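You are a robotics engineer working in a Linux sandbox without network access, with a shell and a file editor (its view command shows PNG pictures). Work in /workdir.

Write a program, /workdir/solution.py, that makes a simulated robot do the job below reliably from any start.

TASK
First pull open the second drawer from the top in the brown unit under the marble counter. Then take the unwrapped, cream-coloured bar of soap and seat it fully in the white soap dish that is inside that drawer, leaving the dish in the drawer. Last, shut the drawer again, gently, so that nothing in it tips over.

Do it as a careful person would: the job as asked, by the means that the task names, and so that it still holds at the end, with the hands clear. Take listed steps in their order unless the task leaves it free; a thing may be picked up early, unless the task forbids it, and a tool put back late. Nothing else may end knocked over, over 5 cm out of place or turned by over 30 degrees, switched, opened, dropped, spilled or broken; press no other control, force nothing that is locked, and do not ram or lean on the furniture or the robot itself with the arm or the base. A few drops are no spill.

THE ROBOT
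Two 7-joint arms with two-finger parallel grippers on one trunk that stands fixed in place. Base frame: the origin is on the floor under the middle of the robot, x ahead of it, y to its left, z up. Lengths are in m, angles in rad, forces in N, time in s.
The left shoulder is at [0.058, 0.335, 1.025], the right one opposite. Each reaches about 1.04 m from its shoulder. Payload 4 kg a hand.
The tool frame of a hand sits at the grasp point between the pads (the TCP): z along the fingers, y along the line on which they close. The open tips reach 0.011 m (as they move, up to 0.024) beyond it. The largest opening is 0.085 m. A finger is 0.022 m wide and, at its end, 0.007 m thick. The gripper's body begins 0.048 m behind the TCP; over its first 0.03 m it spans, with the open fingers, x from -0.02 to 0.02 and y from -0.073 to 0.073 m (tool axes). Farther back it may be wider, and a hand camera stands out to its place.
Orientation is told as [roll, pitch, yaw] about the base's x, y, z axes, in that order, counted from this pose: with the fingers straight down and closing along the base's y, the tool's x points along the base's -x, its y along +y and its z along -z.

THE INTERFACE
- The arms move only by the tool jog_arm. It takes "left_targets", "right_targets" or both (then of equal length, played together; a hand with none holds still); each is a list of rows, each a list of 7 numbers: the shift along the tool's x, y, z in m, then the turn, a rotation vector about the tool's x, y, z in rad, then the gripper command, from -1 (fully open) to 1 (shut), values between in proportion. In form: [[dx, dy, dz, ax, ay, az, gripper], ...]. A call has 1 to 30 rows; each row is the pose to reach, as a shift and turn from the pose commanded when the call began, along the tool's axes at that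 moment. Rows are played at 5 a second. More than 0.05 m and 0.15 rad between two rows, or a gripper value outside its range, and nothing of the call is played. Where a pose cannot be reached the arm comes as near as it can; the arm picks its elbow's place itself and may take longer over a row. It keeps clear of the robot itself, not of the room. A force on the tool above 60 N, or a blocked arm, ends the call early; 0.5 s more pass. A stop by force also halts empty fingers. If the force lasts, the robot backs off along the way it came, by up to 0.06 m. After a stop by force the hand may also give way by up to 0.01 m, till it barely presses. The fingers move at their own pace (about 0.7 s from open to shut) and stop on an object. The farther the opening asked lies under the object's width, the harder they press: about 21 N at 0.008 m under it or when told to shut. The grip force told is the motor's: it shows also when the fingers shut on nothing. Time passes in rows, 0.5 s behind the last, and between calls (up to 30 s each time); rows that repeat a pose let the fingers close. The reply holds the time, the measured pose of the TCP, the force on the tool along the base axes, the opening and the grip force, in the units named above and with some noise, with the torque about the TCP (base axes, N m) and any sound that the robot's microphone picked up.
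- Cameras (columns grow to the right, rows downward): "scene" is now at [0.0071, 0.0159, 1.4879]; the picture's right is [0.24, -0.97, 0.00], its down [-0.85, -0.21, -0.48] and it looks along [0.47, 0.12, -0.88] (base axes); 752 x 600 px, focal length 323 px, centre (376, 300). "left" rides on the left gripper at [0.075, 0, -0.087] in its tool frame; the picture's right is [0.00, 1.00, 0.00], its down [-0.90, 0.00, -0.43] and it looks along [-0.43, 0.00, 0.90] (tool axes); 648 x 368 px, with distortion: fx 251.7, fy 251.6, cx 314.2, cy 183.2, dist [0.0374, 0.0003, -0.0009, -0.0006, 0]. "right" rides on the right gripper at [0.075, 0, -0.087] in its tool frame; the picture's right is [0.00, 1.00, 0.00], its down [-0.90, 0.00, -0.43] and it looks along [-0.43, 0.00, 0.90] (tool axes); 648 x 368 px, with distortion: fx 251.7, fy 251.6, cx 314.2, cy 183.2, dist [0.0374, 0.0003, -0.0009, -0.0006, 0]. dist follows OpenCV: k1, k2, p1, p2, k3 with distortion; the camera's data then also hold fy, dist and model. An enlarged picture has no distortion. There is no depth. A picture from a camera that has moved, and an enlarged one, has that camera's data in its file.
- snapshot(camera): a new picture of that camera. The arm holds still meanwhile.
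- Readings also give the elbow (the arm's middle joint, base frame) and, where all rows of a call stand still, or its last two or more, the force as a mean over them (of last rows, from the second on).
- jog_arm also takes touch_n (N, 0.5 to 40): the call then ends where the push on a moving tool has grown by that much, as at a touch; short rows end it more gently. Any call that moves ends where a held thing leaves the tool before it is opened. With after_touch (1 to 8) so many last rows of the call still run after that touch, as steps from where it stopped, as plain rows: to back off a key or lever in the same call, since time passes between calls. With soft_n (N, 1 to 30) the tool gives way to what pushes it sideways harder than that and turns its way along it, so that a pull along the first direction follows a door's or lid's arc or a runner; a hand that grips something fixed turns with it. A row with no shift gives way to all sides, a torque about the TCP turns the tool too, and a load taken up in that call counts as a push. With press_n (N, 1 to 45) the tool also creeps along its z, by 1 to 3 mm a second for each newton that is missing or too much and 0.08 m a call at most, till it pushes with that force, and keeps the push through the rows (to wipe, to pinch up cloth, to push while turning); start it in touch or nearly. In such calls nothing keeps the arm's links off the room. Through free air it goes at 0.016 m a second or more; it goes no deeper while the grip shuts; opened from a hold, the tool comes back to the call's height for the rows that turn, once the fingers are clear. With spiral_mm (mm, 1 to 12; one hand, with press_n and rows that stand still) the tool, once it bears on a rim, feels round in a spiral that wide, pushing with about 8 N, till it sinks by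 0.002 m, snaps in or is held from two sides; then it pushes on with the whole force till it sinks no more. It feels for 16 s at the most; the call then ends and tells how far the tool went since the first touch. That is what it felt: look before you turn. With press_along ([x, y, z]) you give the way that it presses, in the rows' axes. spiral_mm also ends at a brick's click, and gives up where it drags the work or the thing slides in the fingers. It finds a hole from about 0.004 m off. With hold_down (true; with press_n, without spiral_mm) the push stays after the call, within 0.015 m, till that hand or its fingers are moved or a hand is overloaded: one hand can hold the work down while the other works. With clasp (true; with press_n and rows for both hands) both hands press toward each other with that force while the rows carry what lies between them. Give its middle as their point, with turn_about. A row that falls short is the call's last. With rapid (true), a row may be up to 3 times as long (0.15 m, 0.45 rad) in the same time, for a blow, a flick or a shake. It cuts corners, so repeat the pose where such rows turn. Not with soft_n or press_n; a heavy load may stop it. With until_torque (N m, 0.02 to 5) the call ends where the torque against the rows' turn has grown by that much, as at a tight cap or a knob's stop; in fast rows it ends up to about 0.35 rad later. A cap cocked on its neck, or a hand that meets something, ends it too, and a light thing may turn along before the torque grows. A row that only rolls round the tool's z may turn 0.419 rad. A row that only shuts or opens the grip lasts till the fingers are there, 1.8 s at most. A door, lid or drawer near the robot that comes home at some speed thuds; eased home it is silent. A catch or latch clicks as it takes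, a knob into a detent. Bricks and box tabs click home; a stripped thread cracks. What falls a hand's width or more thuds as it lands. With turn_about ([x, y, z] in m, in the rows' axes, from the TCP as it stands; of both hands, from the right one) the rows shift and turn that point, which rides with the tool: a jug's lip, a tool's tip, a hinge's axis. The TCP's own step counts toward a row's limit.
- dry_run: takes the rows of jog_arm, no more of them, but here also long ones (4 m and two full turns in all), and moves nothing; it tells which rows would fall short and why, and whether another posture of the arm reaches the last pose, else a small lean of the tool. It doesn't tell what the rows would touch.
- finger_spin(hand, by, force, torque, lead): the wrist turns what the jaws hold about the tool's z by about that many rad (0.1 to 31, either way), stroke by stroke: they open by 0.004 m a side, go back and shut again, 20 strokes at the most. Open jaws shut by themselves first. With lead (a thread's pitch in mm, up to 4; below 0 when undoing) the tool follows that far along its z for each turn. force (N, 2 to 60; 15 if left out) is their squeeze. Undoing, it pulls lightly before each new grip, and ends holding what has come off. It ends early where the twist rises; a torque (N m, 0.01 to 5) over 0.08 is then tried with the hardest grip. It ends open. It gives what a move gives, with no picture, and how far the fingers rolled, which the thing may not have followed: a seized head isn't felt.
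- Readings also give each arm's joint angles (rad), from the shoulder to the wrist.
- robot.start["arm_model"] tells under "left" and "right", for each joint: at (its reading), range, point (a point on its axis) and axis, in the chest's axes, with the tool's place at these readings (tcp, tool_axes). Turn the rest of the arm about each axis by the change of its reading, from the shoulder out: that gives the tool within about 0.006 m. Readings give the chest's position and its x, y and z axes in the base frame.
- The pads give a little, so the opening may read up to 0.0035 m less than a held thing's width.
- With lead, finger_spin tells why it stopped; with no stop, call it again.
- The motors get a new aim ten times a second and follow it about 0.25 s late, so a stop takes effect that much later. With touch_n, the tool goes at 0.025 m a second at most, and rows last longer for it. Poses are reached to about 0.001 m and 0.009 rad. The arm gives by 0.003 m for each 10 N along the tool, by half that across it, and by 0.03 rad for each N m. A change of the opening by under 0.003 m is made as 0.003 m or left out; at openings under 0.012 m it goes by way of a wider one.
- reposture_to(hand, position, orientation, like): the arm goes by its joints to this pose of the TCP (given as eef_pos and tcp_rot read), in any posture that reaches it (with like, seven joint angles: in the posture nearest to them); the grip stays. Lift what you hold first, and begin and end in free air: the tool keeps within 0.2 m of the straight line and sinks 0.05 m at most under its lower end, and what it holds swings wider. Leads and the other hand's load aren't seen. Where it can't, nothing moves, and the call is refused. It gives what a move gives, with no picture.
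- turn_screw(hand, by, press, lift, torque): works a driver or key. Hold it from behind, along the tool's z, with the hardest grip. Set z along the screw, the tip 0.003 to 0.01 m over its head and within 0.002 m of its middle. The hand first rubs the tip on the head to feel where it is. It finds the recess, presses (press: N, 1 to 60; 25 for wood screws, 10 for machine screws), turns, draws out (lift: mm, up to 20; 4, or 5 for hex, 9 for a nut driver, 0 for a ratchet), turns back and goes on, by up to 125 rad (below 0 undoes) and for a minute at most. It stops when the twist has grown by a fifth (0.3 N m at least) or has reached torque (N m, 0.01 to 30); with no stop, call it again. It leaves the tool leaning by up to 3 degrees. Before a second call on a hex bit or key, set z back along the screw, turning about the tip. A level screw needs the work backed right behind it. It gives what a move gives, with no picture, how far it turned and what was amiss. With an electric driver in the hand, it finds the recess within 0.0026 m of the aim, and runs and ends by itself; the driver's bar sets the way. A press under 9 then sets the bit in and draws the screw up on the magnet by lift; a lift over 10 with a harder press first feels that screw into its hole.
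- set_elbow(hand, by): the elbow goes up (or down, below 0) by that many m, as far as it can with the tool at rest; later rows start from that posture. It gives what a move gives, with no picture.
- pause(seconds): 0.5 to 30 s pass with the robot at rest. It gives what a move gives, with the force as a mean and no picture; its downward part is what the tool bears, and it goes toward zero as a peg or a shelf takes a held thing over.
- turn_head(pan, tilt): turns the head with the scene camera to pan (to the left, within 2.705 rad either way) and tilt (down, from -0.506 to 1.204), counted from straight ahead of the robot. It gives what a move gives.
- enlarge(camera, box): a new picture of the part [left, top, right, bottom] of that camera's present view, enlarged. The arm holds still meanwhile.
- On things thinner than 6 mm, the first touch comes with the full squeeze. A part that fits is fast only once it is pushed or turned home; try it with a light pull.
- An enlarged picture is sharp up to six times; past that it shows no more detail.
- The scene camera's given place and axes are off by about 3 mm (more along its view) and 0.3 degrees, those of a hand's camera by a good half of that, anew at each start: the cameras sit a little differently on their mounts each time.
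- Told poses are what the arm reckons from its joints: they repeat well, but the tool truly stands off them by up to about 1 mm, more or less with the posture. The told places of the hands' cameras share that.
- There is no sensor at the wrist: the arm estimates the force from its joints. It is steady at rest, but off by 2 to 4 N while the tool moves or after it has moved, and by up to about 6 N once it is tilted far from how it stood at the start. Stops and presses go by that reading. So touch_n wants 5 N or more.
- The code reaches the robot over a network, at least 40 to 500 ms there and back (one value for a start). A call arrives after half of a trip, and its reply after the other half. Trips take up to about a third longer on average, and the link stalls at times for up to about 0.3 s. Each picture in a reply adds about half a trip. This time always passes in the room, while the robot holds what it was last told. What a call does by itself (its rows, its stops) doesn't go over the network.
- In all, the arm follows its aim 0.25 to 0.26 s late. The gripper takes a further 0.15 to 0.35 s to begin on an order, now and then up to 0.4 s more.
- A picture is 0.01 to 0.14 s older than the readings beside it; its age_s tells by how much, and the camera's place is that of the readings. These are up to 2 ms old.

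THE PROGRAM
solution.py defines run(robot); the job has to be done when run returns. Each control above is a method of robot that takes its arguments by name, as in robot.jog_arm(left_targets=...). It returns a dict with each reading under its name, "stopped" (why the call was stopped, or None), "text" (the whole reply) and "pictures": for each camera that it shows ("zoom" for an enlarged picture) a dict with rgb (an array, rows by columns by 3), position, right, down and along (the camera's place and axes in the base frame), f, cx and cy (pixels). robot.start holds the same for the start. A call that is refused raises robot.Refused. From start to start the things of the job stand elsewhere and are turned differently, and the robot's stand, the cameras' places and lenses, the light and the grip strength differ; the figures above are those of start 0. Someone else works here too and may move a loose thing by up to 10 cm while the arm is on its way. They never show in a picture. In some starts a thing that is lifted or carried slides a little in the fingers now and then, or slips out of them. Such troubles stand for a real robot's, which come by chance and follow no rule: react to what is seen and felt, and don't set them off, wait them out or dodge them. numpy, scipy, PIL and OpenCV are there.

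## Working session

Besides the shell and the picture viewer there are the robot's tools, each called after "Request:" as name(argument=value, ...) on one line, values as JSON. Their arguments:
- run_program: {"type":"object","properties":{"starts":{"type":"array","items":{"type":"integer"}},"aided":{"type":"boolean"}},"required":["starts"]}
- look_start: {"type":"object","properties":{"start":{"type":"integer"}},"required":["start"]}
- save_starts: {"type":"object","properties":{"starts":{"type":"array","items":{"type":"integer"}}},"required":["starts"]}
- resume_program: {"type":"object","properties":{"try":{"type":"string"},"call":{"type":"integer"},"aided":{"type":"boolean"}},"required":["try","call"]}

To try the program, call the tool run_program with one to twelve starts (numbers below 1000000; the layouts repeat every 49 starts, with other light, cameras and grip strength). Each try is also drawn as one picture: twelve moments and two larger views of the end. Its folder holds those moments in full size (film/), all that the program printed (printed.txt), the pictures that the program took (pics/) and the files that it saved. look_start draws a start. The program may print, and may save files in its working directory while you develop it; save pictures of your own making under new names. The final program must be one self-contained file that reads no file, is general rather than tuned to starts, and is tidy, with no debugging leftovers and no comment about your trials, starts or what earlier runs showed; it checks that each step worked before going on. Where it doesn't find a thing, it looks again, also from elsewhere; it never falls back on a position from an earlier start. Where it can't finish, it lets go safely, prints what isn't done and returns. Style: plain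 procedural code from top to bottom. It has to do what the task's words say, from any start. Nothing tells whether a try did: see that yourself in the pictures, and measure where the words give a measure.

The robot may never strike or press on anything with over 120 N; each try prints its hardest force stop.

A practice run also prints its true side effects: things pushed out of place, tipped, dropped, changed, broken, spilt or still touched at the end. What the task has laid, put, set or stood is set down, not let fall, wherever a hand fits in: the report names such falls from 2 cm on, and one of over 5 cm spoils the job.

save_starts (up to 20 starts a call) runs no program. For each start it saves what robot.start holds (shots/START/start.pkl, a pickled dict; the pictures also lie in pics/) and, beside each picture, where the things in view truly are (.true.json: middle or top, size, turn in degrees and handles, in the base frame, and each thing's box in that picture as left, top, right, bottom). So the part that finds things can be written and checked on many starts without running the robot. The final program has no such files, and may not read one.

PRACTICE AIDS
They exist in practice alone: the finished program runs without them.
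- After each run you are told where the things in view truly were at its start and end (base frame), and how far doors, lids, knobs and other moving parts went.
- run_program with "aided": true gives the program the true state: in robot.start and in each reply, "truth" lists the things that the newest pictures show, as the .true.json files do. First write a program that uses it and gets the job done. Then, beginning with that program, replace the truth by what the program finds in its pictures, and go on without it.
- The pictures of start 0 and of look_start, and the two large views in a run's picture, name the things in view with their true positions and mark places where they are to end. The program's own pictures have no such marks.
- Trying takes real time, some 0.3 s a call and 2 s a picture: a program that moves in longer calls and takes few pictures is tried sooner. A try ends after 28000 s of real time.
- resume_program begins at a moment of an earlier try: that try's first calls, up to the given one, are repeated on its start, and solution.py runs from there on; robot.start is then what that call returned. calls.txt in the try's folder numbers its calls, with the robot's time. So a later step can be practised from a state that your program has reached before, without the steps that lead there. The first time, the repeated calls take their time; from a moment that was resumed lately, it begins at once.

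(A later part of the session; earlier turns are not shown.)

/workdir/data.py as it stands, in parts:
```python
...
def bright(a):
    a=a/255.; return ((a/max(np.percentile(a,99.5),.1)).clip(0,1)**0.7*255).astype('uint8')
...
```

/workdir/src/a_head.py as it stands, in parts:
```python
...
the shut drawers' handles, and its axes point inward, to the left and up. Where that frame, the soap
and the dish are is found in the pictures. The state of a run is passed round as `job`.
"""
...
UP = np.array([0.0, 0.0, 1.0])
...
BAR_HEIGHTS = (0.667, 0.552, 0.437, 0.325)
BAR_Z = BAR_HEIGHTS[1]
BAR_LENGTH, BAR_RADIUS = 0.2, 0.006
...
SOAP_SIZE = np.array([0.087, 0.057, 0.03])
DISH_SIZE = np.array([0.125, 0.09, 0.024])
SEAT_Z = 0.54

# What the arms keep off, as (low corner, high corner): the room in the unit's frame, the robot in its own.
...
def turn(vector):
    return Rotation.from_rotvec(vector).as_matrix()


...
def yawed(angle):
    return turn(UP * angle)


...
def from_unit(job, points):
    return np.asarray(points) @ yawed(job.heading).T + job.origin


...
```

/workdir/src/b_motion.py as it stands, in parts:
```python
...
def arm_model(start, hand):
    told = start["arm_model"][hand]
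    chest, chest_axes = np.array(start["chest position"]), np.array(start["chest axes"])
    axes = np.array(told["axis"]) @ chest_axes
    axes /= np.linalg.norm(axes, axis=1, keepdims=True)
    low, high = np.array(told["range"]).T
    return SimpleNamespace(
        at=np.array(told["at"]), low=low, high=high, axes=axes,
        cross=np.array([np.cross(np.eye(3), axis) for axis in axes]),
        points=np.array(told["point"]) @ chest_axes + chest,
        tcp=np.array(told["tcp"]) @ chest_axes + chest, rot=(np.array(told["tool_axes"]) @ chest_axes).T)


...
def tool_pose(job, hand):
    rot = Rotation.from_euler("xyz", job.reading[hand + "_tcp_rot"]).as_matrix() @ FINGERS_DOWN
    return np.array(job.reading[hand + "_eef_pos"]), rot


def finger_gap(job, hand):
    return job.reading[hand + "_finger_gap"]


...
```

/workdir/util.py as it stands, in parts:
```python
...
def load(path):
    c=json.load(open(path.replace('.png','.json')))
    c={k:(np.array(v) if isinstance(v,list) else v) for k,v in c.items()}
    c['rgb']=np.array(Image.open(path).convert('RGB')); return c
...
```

View /workdir/pics/a.jpg

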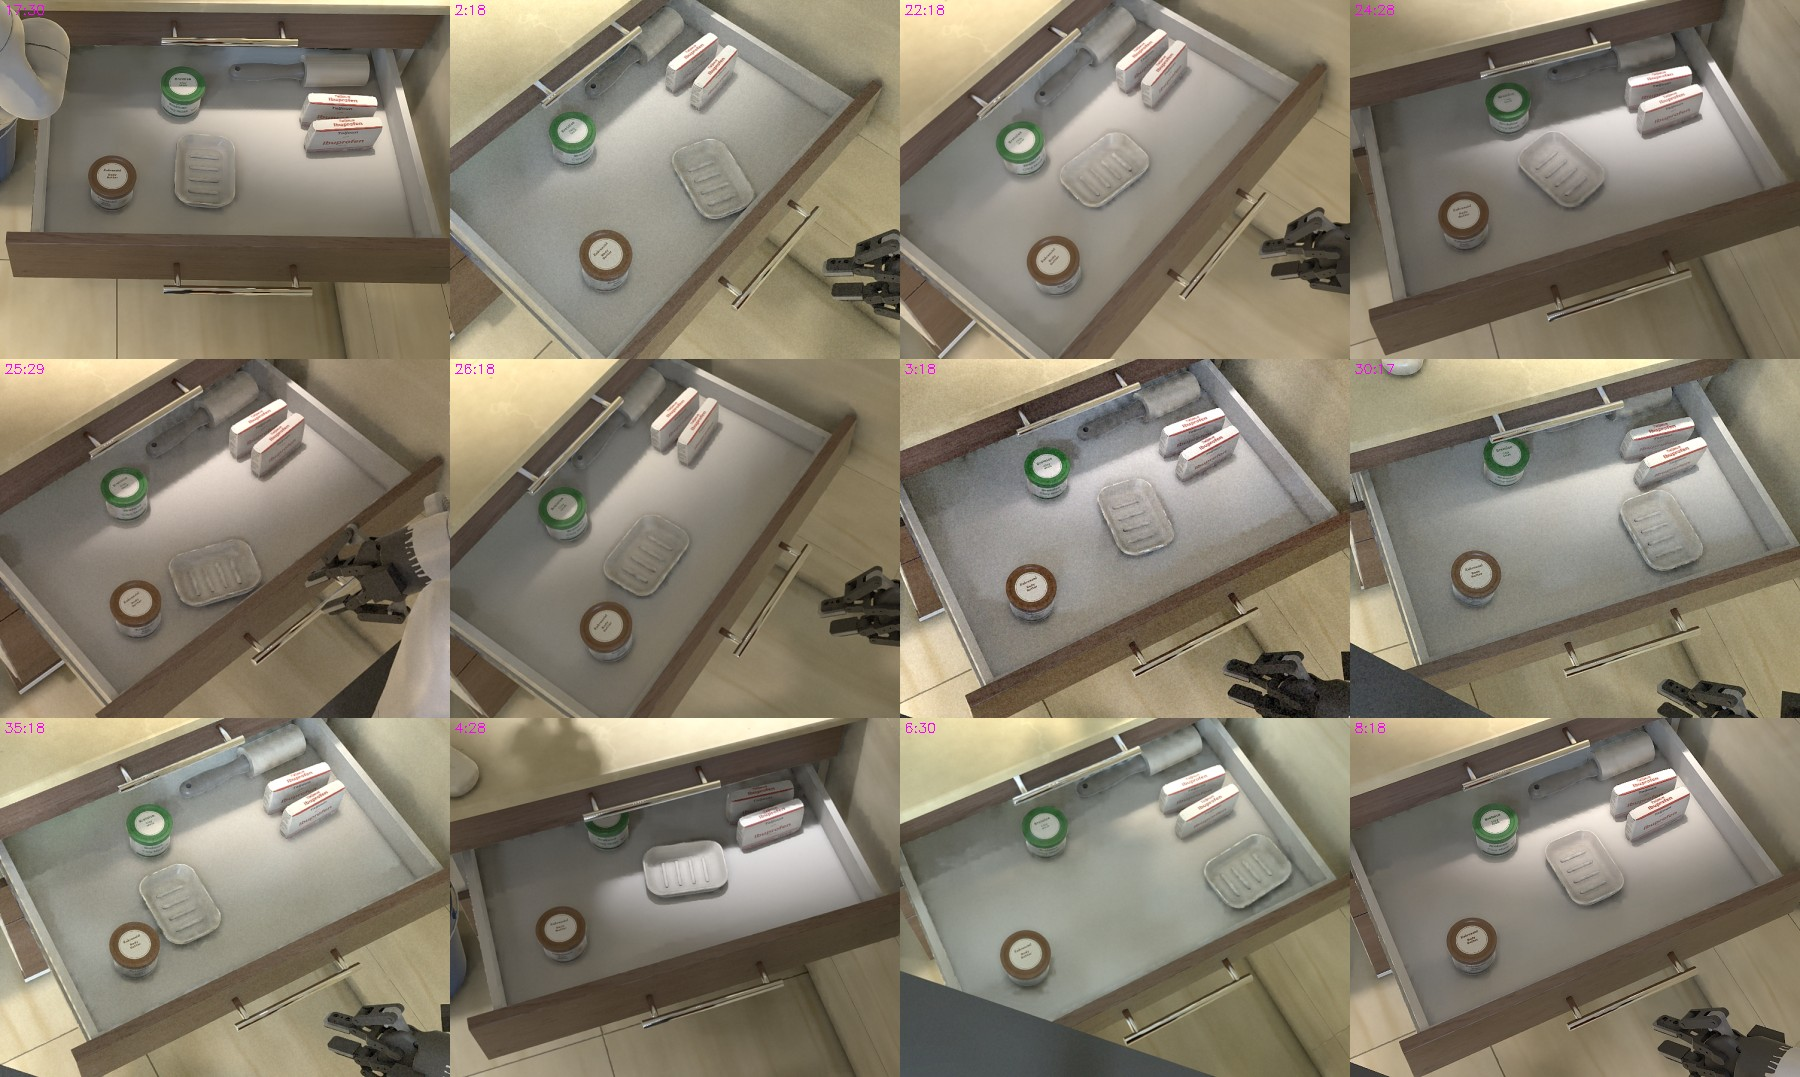

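View /workdir/pics/b.jpg

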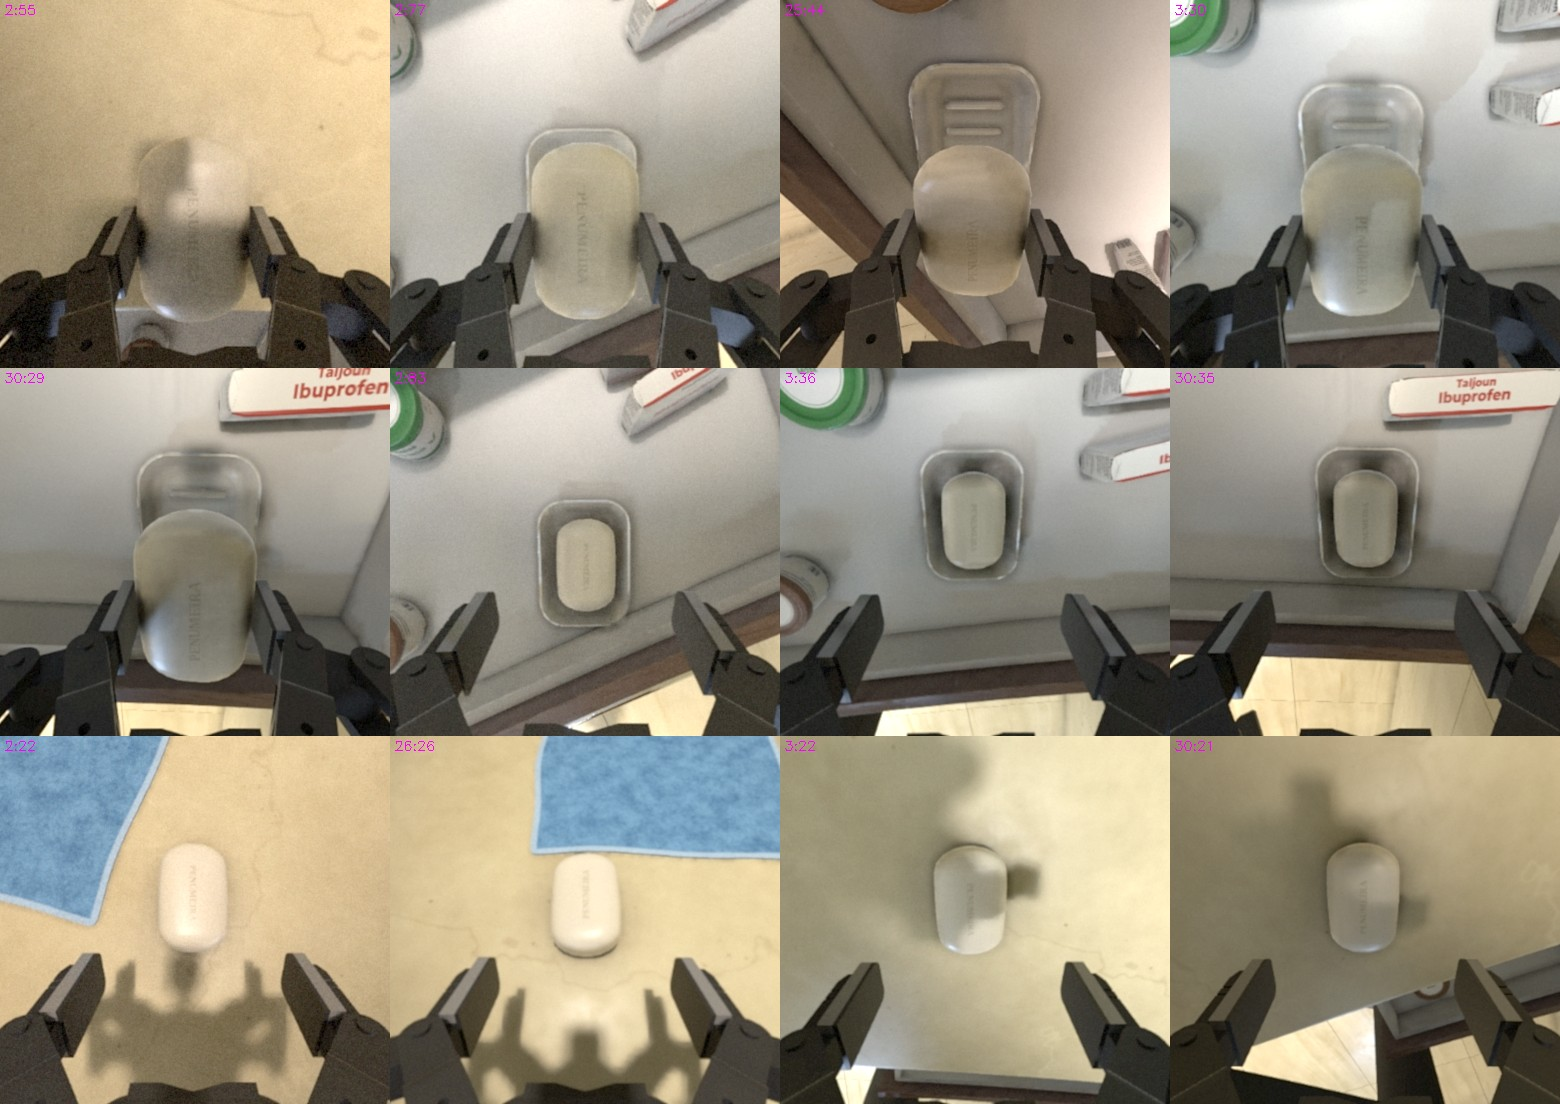

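```bash
cd /workdir/src; cat > c_vision.py <<'E'
# ---------------------------------------------------------------- pictures

def make_view(picture):
    """A picture as logarithmic brightness, blueness and redness, so that contrasts don't depend on the light."""
    red, green, blue = np.log(picture["rgb"].astype(np.float32) + 4).transpose(2, 0, 1)
    return SimpleNamespace(
        colour=np.dstack([(red + green + blue) / 3, blue - (red + green) / 2, red - green]),
        hidden=np.zeros(red.shape, np.uint8), eye=np.array(picture["position"]),
        axes=np.column_stack([picture["right"], picture["down"], picture["along"]]),
        focal=np.array([picture["f"], picture.get("fy", picture["f"])]),
        centre=np.array([picture["cx"], picture["cy"]]), dist=picture.get("dist", np.zeros(5)))


def project(view, points):
    x, y, depth = np.moveaxis((points - view.eye) @ view.axes, -1, 0)
    x, y = (np.clip(c / np.maximum(depth, 1e-3), -3, 3) for c in (x, y))
    k1, k2, p1, p2, k3 = view.dist
    r2 = x * x + y * y
    radial = 1 + r2 * (k1 + r2 * (k2 + r2 * k3))
    return np.stack([x * radial + 2 * p1 * x * y + p2 * (r2 + 2 * x * x),
                     y * radial + 2 * p2 * x * y + p1 * (r2 + 2 * y * y)], -1) * view.focal + view.centre


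def smoothed(view, near, blur):
    """The view blurred by so many metres as seen at a place; what is hidden has no value."""
    sigma = blur * view.focal[0] / np.linalg.norm(near - view.eye)
    image = cv2.GaussianBlur(view.colour, (0, 0), max(sigma, 0.5))
    image[view.hidden > 0] = np.nan
    return image


def sample(view, image, points):
    return cv2.remap(image, project(view, points).astype(np.float32), None, cv2.INTER_LINEAR,
                     borderValue=(np.nan,) * 3)


def hide(view, points):
    cv2.fillConvexPoly(view.hidden, cv2.convexHull(np.int32(np.round(project(view, points)))), 1)


def hand_view(job, hand):
    """A new picture from a hand's camera, with the fingers masked out."""
    view = make_view(job.robot.snapshot(camera=hand)["pictures"][hand])
    pos, rot = tool_pose(job, hand)
    y = finger_gap(job, hand) / 2
    tip = 0.026 - 6.5 * y * y
    for side in (1, -1):
        pad = [(x, side * (y + dy), z) for x in (-0.012, 0.012) for dy, z in ((0, tip), (0.009, tip), (0, tip - 0.04))]
        links = [(x, side * dy, z) for x in (-0.015, 0.018) for dy, z in (
            (y - 0.002, tip - 0.038), (y + 0.022, tip - 0.036), (0.06 + y / 3, -0.062), (y / 2, -0.055))]
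        for part in (pad, links):
            hide(view, pos + np.array(part) @ rot.T)
    hide(view, pos + np.array([(x, y, -0.046) for x in (-0.02, 0.018) for y in (-0.03, 0.03)]) @ rot.T)
    return view


def scene_view(job, points):
    """A new picture from the head, enlarged round these places. The head turns if they are out of its sight."""
    height, width = job.scene.hidden.shape
    pixels = project(job.scene, points)
    if pixels.min() < 0 or (pixels > [width, height]).any():
        ahead = points.mean(0) - job.scene.eye
        turn_head(job, np.arctan2(ahead[1], ahead[0]), np.arctan2(-ahead[2], np.hypot(*ahead[:2])))
        pixels = project(job.scene, points)
    box = np.clip([pixels.min(0), pixels.max(0)], 0, [width, height]).astype(int).ravel()
    return make_view(job.robot.enlarge(camera="scene", box=box.tolist())["pictures"]["zoom"])


def turn_head(job, pan, tilt):
    job.reading = job.robot.turn_head(pan=float(pan), tilt=float(np.clip(tilt, 0, 1.2)))
    job.scene = make_view(job.robot.snapshot(camera="scene")["pictures"]["scene"])


# ---------------------------------------------------------------- shapes and fitting them to pictures
#
# A shape gives, for an eye's place in the thing's own frame, pairs of points just inside and just outside
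# its outlines. Its judge turns the colour differences over those pairs into marks of at most 1.

def round_outline(corners, count):
    """Evenly spaced points on a closed line."""
    closed = np.vstack([corners, corners[:1]])
    run = np.r_[0, np.cumsum(np.linalg.norm(np.diff(closed, axis=0), axis=1))]
    at = np.linspace(0, run[-1], count, endpoint=False)
    return np.column_stack([np.interp(at, run, column) for column in closed.T])


def rounded_distance(x, y, size, radius):
    """Signed distance from the outline of a rectangle with rounded corners."""
    dx, dy = np.abs(x) - size[0] / 2 + radius, np.abs(y) - size[1] / 2 + radius
    return np.hypot(np.maximum(dx, 0), np.maximum(dy, 0)) + np.minimum(np.maximum(dx, dy), 0) - radius


def soap_surface():
    def power(values, exponent):
        return np.sign(values) * np.abs(values) ** exponent

    around, above = np.meshgrid(np.linspace(0, 2 * np.pi, 64, endpoint=False), np.linspace(-1.5, 1.5, 17))
    girth = power(np.cos(above), SOAP_ROUNDING[1])
    surface = np.dstack([girth * power(np.cos(around), SOAP_ROUNDING[0]),
                         girth * power(np.sin(around), SOAP_ROUNDING[0]), power(np.sin(above), SOAP_ROUNDING[1])])
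    return surface.reshape(-1, 3) * SOAP_SIZE / 2


def soap_shape(eye, width):
    surface, sight = soap_surface(), -eye / np.linalg.norm(eye)
    across = np.linalg.svd(sight[None])[2][1:]
    flat = (surface - eye) @ across.T / ((surface - eye) @ sight)[:, None]
    outline = round_outline(surface[cv2.convexHull(np.float32(flat), returnPoints=False)[:, 0]], 64)
    outward = np.cross(np.roll(outline, 1, 0) - np.roll(outline, -1, 0), outline - eye)
    outward *= (np.sign((outward * outline).sum(1)) / np.linalg.norm(outward, axis=1))[:, None]
    return outline - width * outward, outline + width * outward


def judge_soap(step):
    return np.tanh(np.hypot(np.maximum(step[..., 0], -0.5 * step[..., 0]) / 0.15, step[..., 1] / 0.07))


def dish_shape(eye, width):
    angles = np.linspace(0, 2 * np.pi, 64, endpoint=False) + np.pi / 64
    round_about = np.column_stack([np.cos(angles), np.sin(angles)])
    corners = np.sign(round_about) * (DISH_SIZE[:2] / 2 - DISH_CORNER) + (DISH_CORNER - RIM_WIDTH / 2) * round_about
    rim = round_outline(np.column_stack([corners, np.zeros(64)]), 60)
    outward = np.cross(np.roll(rim, -1, 0) - np.roll(rim, 1, 0), UP)
    outward *= (width + RIM_WIDTH / 2) / np.linalg.norm(outward, axis=1, keepdims=True)
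    return np.vstack([rim, rim[::2]]), np.vstack([rim + outward, (rim - outward)[::2]])


def judge_dish(step):
    return np.tanh(step[..., 0] / 0.12)


def bars_shape(eye, width, heights=BAR_HEIGHTS):
    inner, outer = [], []
    for height in heights:
        middle = np.array([0, 0, height - BAR_Z])
        across = np.cross([0, 1, 0], middle - eye)
        across /= np.linalg.norm(across)
        line = middle + np.outer(np.linspace(-0.47, 0.47, 14) * BAR_LENGTH, [0, 1, 0])
        for side in (1, -1):
            end = middle + np.outer(np.linspace(-0.5, 0.5, 4) * BAR_RADIUS, across)
            inner += [line + side * (BAR_RADIUS - width) * across, end + [0, side * (BAR_LENGTH / 2 - 2 * width), 0]]
            outer += [line + side * (BAR_RADIUS + width) * across, end + [0, side * (BAR_LENGTH / 2 + 2 * width), 0]]
    return np.vstack(inner), np.vstack(outer)


def second_bar_shape(eye, width):
    return bars_shape(eye, width, [BAR_Z])


def judge_bars(step):
    return np.tanh(np.maximum(step[..., 0], -0.5 * step[..., 0]) / 0.5)


def fit(job, view, shape, judge, pos, rot, play, widths=(0.003, 0.002, 0.0015, 0.0012, 0.0012)):
    """Move a shape, by about play (three shifts and three turns in its own axes), to where it fits a view best."""
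    for k, width in enumerate(widths):
        image = smoothed(view, pos, 0.5 * width)
        trials = job.rng.uniform(-1, 1, (1200 if k == 0 else 400, 6)) * play * 0.42 ** k
        trials[0] = 0
        places, turns = pos + trials[:, :3] @ rot.T, rot @ turn(trials[:, 3:])
        inner, outer = (sample(view, image, places[:, None] + points @ turns.transpose(0, 2, 1))
                        for points in shape((view.eye - pos) @ rot, width))
        marks = judge(inner - outer)
        seen = np.isfinite(marks).mean(1)
        scores = np.nan_to_num(marks).mean(1) / np.maximum(seen, 0.3)
        best = np.argmax(scores * (0.8 + 0.2 * seen))
        pos, rot = places[best], turns[best]
    return SimpleNamespace(pos=pos, rot=rot, yaw=np.arctan2(rot[1, 0], rot[0, 0]), score=scores[best], seen=seen[best])


def peaks(scores, apart, count):
    """Indices of the highest values of a stack of maps, each some cells away from the others."""
    best, found = scores.max(0), []
    for _ in range(count):
        row, column = np.unravel_index(np.argmax(best), best.shape)
        found.append((scores[:, row, column].argmax(), row, column))
        best[max(row - apart, 0):row + apart, max(column - apart, 0):column + apart] = -np.inf
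    return found


def search(job, view, area, height, feature, template, count):
    """Likely (place, yaw) of a level thing within an area (inward from, to, left from, to) of the unit's frame."""
    cell, border = 0.002, 38
    inward, left = (np.arange(low - border * cell, high + border * cell, cell) for low, high in (area[:2], area[2:]))
    grid = from_unit(job, np.stack(np.meshgrid(inward, left, [height], indexing="ij"), -1)[:, :, 0])
    signs = np.nan_to_num(feature(sample(view, smoothed(view, grid.mean((0, 1)), 0.001), grid)))
    x, y = np.mgrid[-border:border + 1, -border:border + 1] * cell
    yaws = np.linspace(0, np.pi, 36, endpoint=False)
    scores = np.array([cv2.filter2D(signs, -1, template(x * np.cos(a) + y * np.sin(a), y * np.cos(a) - x * np.sin(a)))
                       for a in yaws])[:, border:-border, border:-border]
    return [(grid[row + border, column + border], job.heading + yaws[k]) for k, row, column in peaks(scores, 7, count)]


def search_dish(job, view, area):
    def bright_lines(image):
        return np.tanh((image[..., 0] - cv2.blur(image[..., 0], (5, 5))) / 0.04)

    def rim_line(x, y):
        return np.exp(-((rounded_distance(x, y, DISH_SIZE, DISH_CORNER) + RIM_WIDTH / 2) / 0.002) ** 2)

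    fits = [fit(job, view, dish_shape, judge_dish, pos, yawed(yaw), [0.004, 0.004, 0, 0, 0, 0.07], (0.002, 0.0015, 0.0015))
            for pos, yaw in search(job, view, area, RIM_Z, bright_lines, rim_line, 4)]
    return max(fits, key=lambda found: found.score * np.sqrt(found.seen))


def soap_colour(view, found):
    """How much bluer than its surroundings a fitted bar is, and how uneven its own hue is."""
    image = smoothed(view, found.pos, 0.0015)
    eye = (view.eye - found.pos) @ found.rot
    edge, around = soap_shape(eye, 0.012)
    inside, around = (sample(view, image, (found.pos + points @ found.rot.T)[None])[0]
                      for points in (np.vstack([edge * share for share in (1.3, 1, 0.6, 0.2)]), around))
    inside, around = inside[np.isfinite(inside[:, 0])], around[np.isfinite(around[:, 0])]
    if min(len(inside), len(around)) < 20:
        return np.zeros(3), np.inf
    return np.median(inside, 0) - np.median(around, 0), inside[:, 1:].std(0).sum()


def search_soap(job, view, area, floor):
    def edges(image):
        slopes = [cv2.Sobel(image, -1, *order, scale=0.25) for order in ((1, 0), (0, 1))]
        return np.tanh(np.sqrt(sum((s[..., 0] / 0.2) ** 2 + (s[..., 1] / 0.07) ** 2 for s in slopes)))

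    def bare_outline(x, y):
        distance = rounded_distance(x, y, SOAP_SIZE + 0.002, 0.02)
        line, beside = np.exp(-(distance / 0.003) ** 2), (np.abs(np.abs(distance) - 0.011) < 0.004)
        return line / line.sum() - 0.7 * beside / beside.sum()

    fits = [fit(job, view, soap_shape, judge_soap, pos, yawed(yaw), [0.006, 0.006, 0, 0, 0, 0.15])
            for pos, yaw in search(job, view, area, floor + SOAP_SIZE[2] / 2, edges, bare_outline, 6)]
    for found in fits:
        found.tint, found.uneven = soap_colour(view, found)
    return fits


def search_unit(job, view):
    """Likely (place of the second handle, heading) of the four handles, one above the other, in a view."""
    image, cell = smoothed(view, view.eye + view.axes[:, 2], 0.002), 0.004
    headings, maps, grids = np.radians(np.arange(-100, 101, 2.5)), [], []
    inward, left = np.meshgrid(np.arange(0.25, 1.1, cell), np.arange(-0.9, 0.9, 2.5 * cell), indexing="ij")
    for heading in headings:
        grids.append(np.dstack([inward, left, 0 * left]) @ yawed(heading).T)
        bars = []
        for height in BAR_HEIGHTS:
            level = sample(view, image, grids[-1] + height * UP)[..., 0]
            ridge = level - np.maximum(np.roll(level, 4, 0), np.roll(level, -4, 0))
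            ridge = np.nan_to_num(np.tanh(ridge / 0.25))
            bars.append(1.5 * cv2.blur(ridge, (20, 1)) - 0.5 * cv2.blur(np.maximum(ridge, 0), (30, 1)))
        maps.append(np.mean(bars, 0) + 0.5 * np.min(bars, 0))
    return [(grids[k][row, column] + BAR_Z * UP, headings[k]) for k, row, column in peaks(np.array(maps), 8, 3)], np.sort([m.max() for m in maps])[-1]


E
python - <<'E'
s=open('a_head.py').read()
s=s.replace("SEAT_Z = 0.54\n","SOAP_ROUNDING = (0.55, 0.6)\nDISH_CORNER, RIM_WIDTH = 0.026, 0.003\nSEAT_Z, RIM_Z = 0.54, 0.553\n")
open('a_head.py','w').write(s)
E
cd ..; cat > lib.py <<'E'
import types,sys,numpy as np
V=types.ModuleType('V')
exec(''.join(open(f'/workdir/src/{n}.py').read() for n in('a_head','b_motion','c_vision')),V.__dict__)
def mkjob(x):
    e=x['e']; job=types.SimpleNamespace(rng=np.random.default_rng(0),origin=e['origin'],heading=e['heading'],opening=e['opening'],reading=e['state'])
    job.robot=types.SimpleNamespace(snapshot=lambda camera:{'pictures':{camera:x['pic']}})
    hand=e['kw']['camera']
    return job,hand,(V.hand_view(job,hand) if hand!='scene' else V.make_view(x['pic']))
def draw(x,view,pts,col,img=None,z=1):
    import cv2; from data import bright
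    if img is None:
        img=bright(x['pic']['rgb']); img[view.hidden>0]=img[view.hidden>0]//2+np.array([0,0,90],'uint8'); img=cv2.resize(img,None,fx=z,fy=z)
    for p in V.project(view,pts): cv2.circle(img,tuple(int(c) for c in (p+.5)*z),1,col,-1)
    return img
E
cat > t_unit.py <<'E'
from lib import *; from data import *
import json,time
for s in range(36):
    d=pickle.load(open(f'shots/{s}/start.pkl','rb')); t=[t for t in json.load(open(f'shots/{s}/pics/000_scene.true.json'))['things'] if t['name'].startswith('second')][0]
    H=np.array(t['handles'][0]); hd=np.arctan2(-t['axis'][1],-t['axis'][0]); job=types.SimpleNamespace(rng=np.random.default_rng(0))
    t0=time.time(); v=V.make_view(d['pictures']['scene']); c,sc=V.search_unit(job,v)
    fs=[V.fit(job,v,V.bars_shape,V.judge_bars,p,V.yawed(h),[.006,.015,0,0,0,.05],(.004,.004,.004)) for p,h in c]
    print(s,f'{time.time()-t0:.1f}s {sc:.2f}',*[f"{(((f.pos-H)@V.yawed(hd))[:2]*1000).round().tolist()} {np.degrees(f.yaw-hd):.1f} s{f.score:.2f} |" for f in fs[:2]])
E
python t_unit.py
```

```text
0 1.1s 1.55 [6.0, -5.0] -0.8 s0.85 | [6.0, -22.0] -0.7 s0.72 |
1 0.8s 1.63 [10.0, -2.0] 0.2 s0.89 | [10.0, -2.0] 1.2 s0.88 |
2 0.9s 1.62 [9.0, -9.0] 0.4 s0.89 | [9.0, -9.0] 0.3 s0.89 |
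3 0.9s 1.64 [1.0, -10.0] -0.1 s0.94 | [2.0, -17.0] 0.3 s0.83 |
4 0.9s 1.64 [-3.0, -1.0] 0.1 s0.92 | [-2.0, 0.0] 0.9 s0.91 |
5 0.9s 1.59 [1.0, 4.0] -0.3 s0.87 | [2.0, -7.0] 0.8 s0.69 |
6 0.9s 1.66 [1.0, -2.0] -0.3 s0.92 | [1.0, -34.0] 0.6 s0.67 |
7 0.9s 1.58 [1.0, -14.0] -0.5 s0.89 | [2.0, 22.0] -0.8 s0.64 |
8 0.9s 1.68 [6.0, -1.0] -0.4 s0.89 | [6.0, -30.0] 0.7 s0.71 |
9 0.9s 1.53 [4.0, -1.0] 0.1 s0.86 | [4.0, 10.0] -1.0 s0.71 |
10 0.9s 1.51 [0.0, -11.0] -0.2 s0.90 | [1.0, 28.0] -0.6 s0.63 |
11 0.9s 1.56 [11.0, -11.0] -0.5 s0.87 | [11.0, -11.0] -0.8 s0.87 |
12 0.9s 1.50 [-1.0, 0.0] 0.1 s0.85 | [-1.0, 0.0] 0.4 s0.85 |
13 0.9s 1.61 [-1.0, -3.0] 0.2 s0.90 | [-0.0, -3.0] 0.9 s0.90 |
14 1.0s 1.37 [-7.0, 7.0] -0.1 s0.84 | [-7.0, -6.0] 0.9 s0.66 |
15 1.0s 1.64 [11.0, 5.0] 0.3 s0.91 | [12.0, 35.0] -0.6 s0.65 |
16 1.1s 1.67 [9.0, -4.0] 0.4 s0.92 | [9.0, -32.0] 0.5 s0.65 |
17 0.9s 1.09 [-144.0, 873.0] -22.7 s0.25 | [3.0, 2.0] 1.1 s0.83 |
18 0.9s 1.70 [2.0, -4.0] -0.2 s0.91 | [3.0, 19.0] -0.8 s0.68 |
19 1.0s 1.66 [3.0, -4.0] -0.2 s0.87 | [3.0, -4.0] -0.6 s0.87 |
20 0.9s 1.66 [2.0, -8.0] -0.1 s0.91 | [2.0, -9.0] 0.7 s0.91 |
21 0.9s 1.63 [7.0, 2.0] 0.1 s0.94 | [7.0, 2.0] 0.1 s0.94 |
22 0.9s 1.63 [4.0, -9.0] 0.1 s0.90 | [4.0, -9.0] 0.5 s0.90 |
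23 1.0s 1.59 [2.0, -2.0] 0.3 s0.87 | [1.0, -1.0] 0.4 s0.87 |
24 1.0s 1.65 [0.0, -0.0] 0.2 s0.92 | [-0.0, -3.0] 0.9 s0.89 |
25 0.9s 1.68 [5.0, -1.0] -0.1 s0.92 | [4.0, 12.0] -0.8 s0.74 |
26 0.8s 1.64 [0.0, -3.0] -0.1 s0.89 | [1.0, -3.0] 0.5 s0.88 |
27 0.9s 1.69 [-0.0, -5.0] 0.3 s0.90 | [-1.0, -5.0] 0.6 s0.90 |
28 1.0s 1.63 [-1.0, -10.0] -0.2 s0.91 | [-1.0, 12.0] 1.1 s0.68 |
29 0.9s 1.61 [4.0, -6.0] -0.0 s0.85 | [4.0, -6.0] 0.6 s0.84 |
30 0.9s 1.59 [3.0, -11.0] 0.5 s0.91 | [4.0, -42.0] 0.9 s0.71 |
31 1.0s 1.68 [3.0, -0.0] 0.1 s0.92 | [3.0, 22.0] 1.0 s0.69 |
32 0.9s 1.66 [-0.0, -4.0] 0.1 s0.90 | [-0.0, 6.0] 1.2 s0.81 |
33 0.9s 1.60 [5.0, -9.0] -0.1 s0.91 | [5.0, -4.0] 1.3 s0.87 |
34 0.9s 1.59 [4.0, -10.0] 0.4 s0.90 | [3.0, -10.0] 1.0 s0.90 |
35 0.9s 1.58 [1.0, -17.0] -0.2 s0.89 | [1.0, -46.0] -0.7 s0.66 |
```

```bash
cd /workdir && ls && wc -l src/*.py && cat src/a_head.py
```

```text
data.py
ex1.py
ex2.py
ex_common.py
kin.py
lib.py
mont.py
pics
runs
shots
showlog.py
solution.py
src
start0
t_unit.py
tools_list.py
util.py
   96 src/a_head.py
  274 src/b_motion.py
   33 src/c_truth.py
  252 src/c_vision.py
  219 src/d_task.py
   27 src/z_dev.py
  901 total
"""Open the second vanity drawer, seat the bar of soap in the dish inside it, and shut the drawer.

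Places on the furniture are told in the unit's frame: its origin is on the floor under the middle of
the shut drawers' handles, and its axes point inward, to the left and up. Where that frame, the soap
and the dish are is found in the pictures. The state of a run is passed round as `job`.
"""
from itertools import product
from types import SimpleNamespace

import cv2
import numpy as np
from scipy.optimize import minimize
from scipy.spatial.transform import Rotation

UP = np.array([0.0, 0.0, 1.0])
FINGERS_DOWN = np.diag([-1.0, 1.0, -1.0])
HANDS = ("right", "left")
OTHER = {"right": "left", "left": "right"}

# Sizes of the furniture and of the things, in m.
COUNTER_Z = 0.748
BAR_HEIGHTS = (0.667, 0.552, 0.437, 0.325)
BAR_Z = BAR_HEIGHTS[1]
BAR_LENGTH, BAR_RADIUS = 0.2, 0.006
FRONT_SETBACK, HALF_WIDTH = 0.033, 0.31
DRAWER_FLOOR_Z, DRAWER_TOP_Z = 0.53, 0.608
SOAP_SIZE = np.array([0.087, 0.057, 0.03])
DISH_SIZE = np.array([0.125, 0.09, 0.024])
SOAP_ROUNDING = (0.55, 0.6)
DISH_CORNER, RIM_WIDTH = 0.026, 0.003
SEAT_Z, RIM_Z = 0.54, 0.553

# What the arms keep off, as (low corner, high corner): the room in the unit's frame, the robot in its own.
ROOM_BOXES = [
    ((-0.008, -0.4, 0.72), (0.8, 1.1, COUNTER_Z)),    # counter
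    ((FRONT_SETBACK, -0.4, 0.0), (0.8, 1.1, 0.72)),   # unit and apron
    ((-0.006, -0.1, 0.661), (0.04, 0.1, 0.673)),      # top handle
    ((0.48, -0.4, 0.0), (0.8, 1.1, 1.1)),             # bottles and tap
    ((0.64, -0.4, 0.0), (2.0, 2.0, 3.0)),             # back wall
    ((-3.0, -3.0, 0.0), (2.0, -HALF_WIDTH, 3.0)),     # side wall
    ((-3.0, -3.0, -1.0), (2.0, 3.0, 0.47)),           # all that is lower than the work
    ((-0.25, 0.7, 0.0), (0.8, 1.6, 0.8)),             # towel ring and tray
]
ROBOT_BOXES = [((-0.3, -0.47, 0.0), (0.15, 0.47, 0.92)), ((-0.12, -0.08, 0.0), (0.08, 0.08, 1.65))]

# The arm as balls: shares of the upper arm and of the forearm with radii, then the hand in tool axes.
UPPER_ARM_BALLS = np.array([(0.35, 0.055), (0.68, 0.055), (1.0, 0.068)])
FOREARM_BALLS = np.array([(0.33, 0.05), (0.66, 0.048), (1.0, 0.055)])
HAND_BALLS = np.array([
    (0, 0, -0.25, 0.045), (0, 0, -0.19, 0.042), (0, 0, -0.13, 0.04), (-0.042, 0, -0.103, 0.02),
    (0.055, 0.025, -0.152, 0.028), (0.055, -0.025, -0.152, 0.028), (0.08, 0, -0.097, 0.02),
    (0, 0.048, -0.072, 0.016), (0, -0.048, -0.072, 0.016)])

OPEN_GAP, BAR_GAP, SHUT_GAP = 0.085, 0.032, 0.0
FULL_OPENING = 0.35
TRAVEL_MARGIN, WORK_MARGIN, JOINT_MARGIN = 0.025, 0.008, 0.2


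class Trouble(Exception):
    """A step that did not work."""


# ---------------------------------------------------------------- geometry

def turn(vector):
    return Rotation.from_rotvec(vector).as_matrix()


def rotation_vector(matrix):
    return Rotation.from_matrix(matrix).as_rotvec()


def yawed(angle):
    return turn(UP * angle)


def half_turn_wrap(angle):
    """The least turn that has the same effect on a thing with two like ends."""
    return (angle + np.pi / 2) % np.pi - np.pi / 2


def to_unit(job, points):
    return (np.asarray(points) - job.origin) @ yawed(job.heading)


def from_unit(job, points):
    return np.asarray(points) @ yawed(job.heading).T + job.origin


def box_distance(points, boxes):
    """Signed distance from each point to the nearest box."""
    low, high = np.array(boxes).transpose(1, 0, 2)
    out = np.maximum(low - points[..., None, :], points[..., None, :] - high)
    return (np.linalg.norm(np.maximum(out, 0), axis=-1) + np.minimum(out.max(-1), 0)).min(-1)
```

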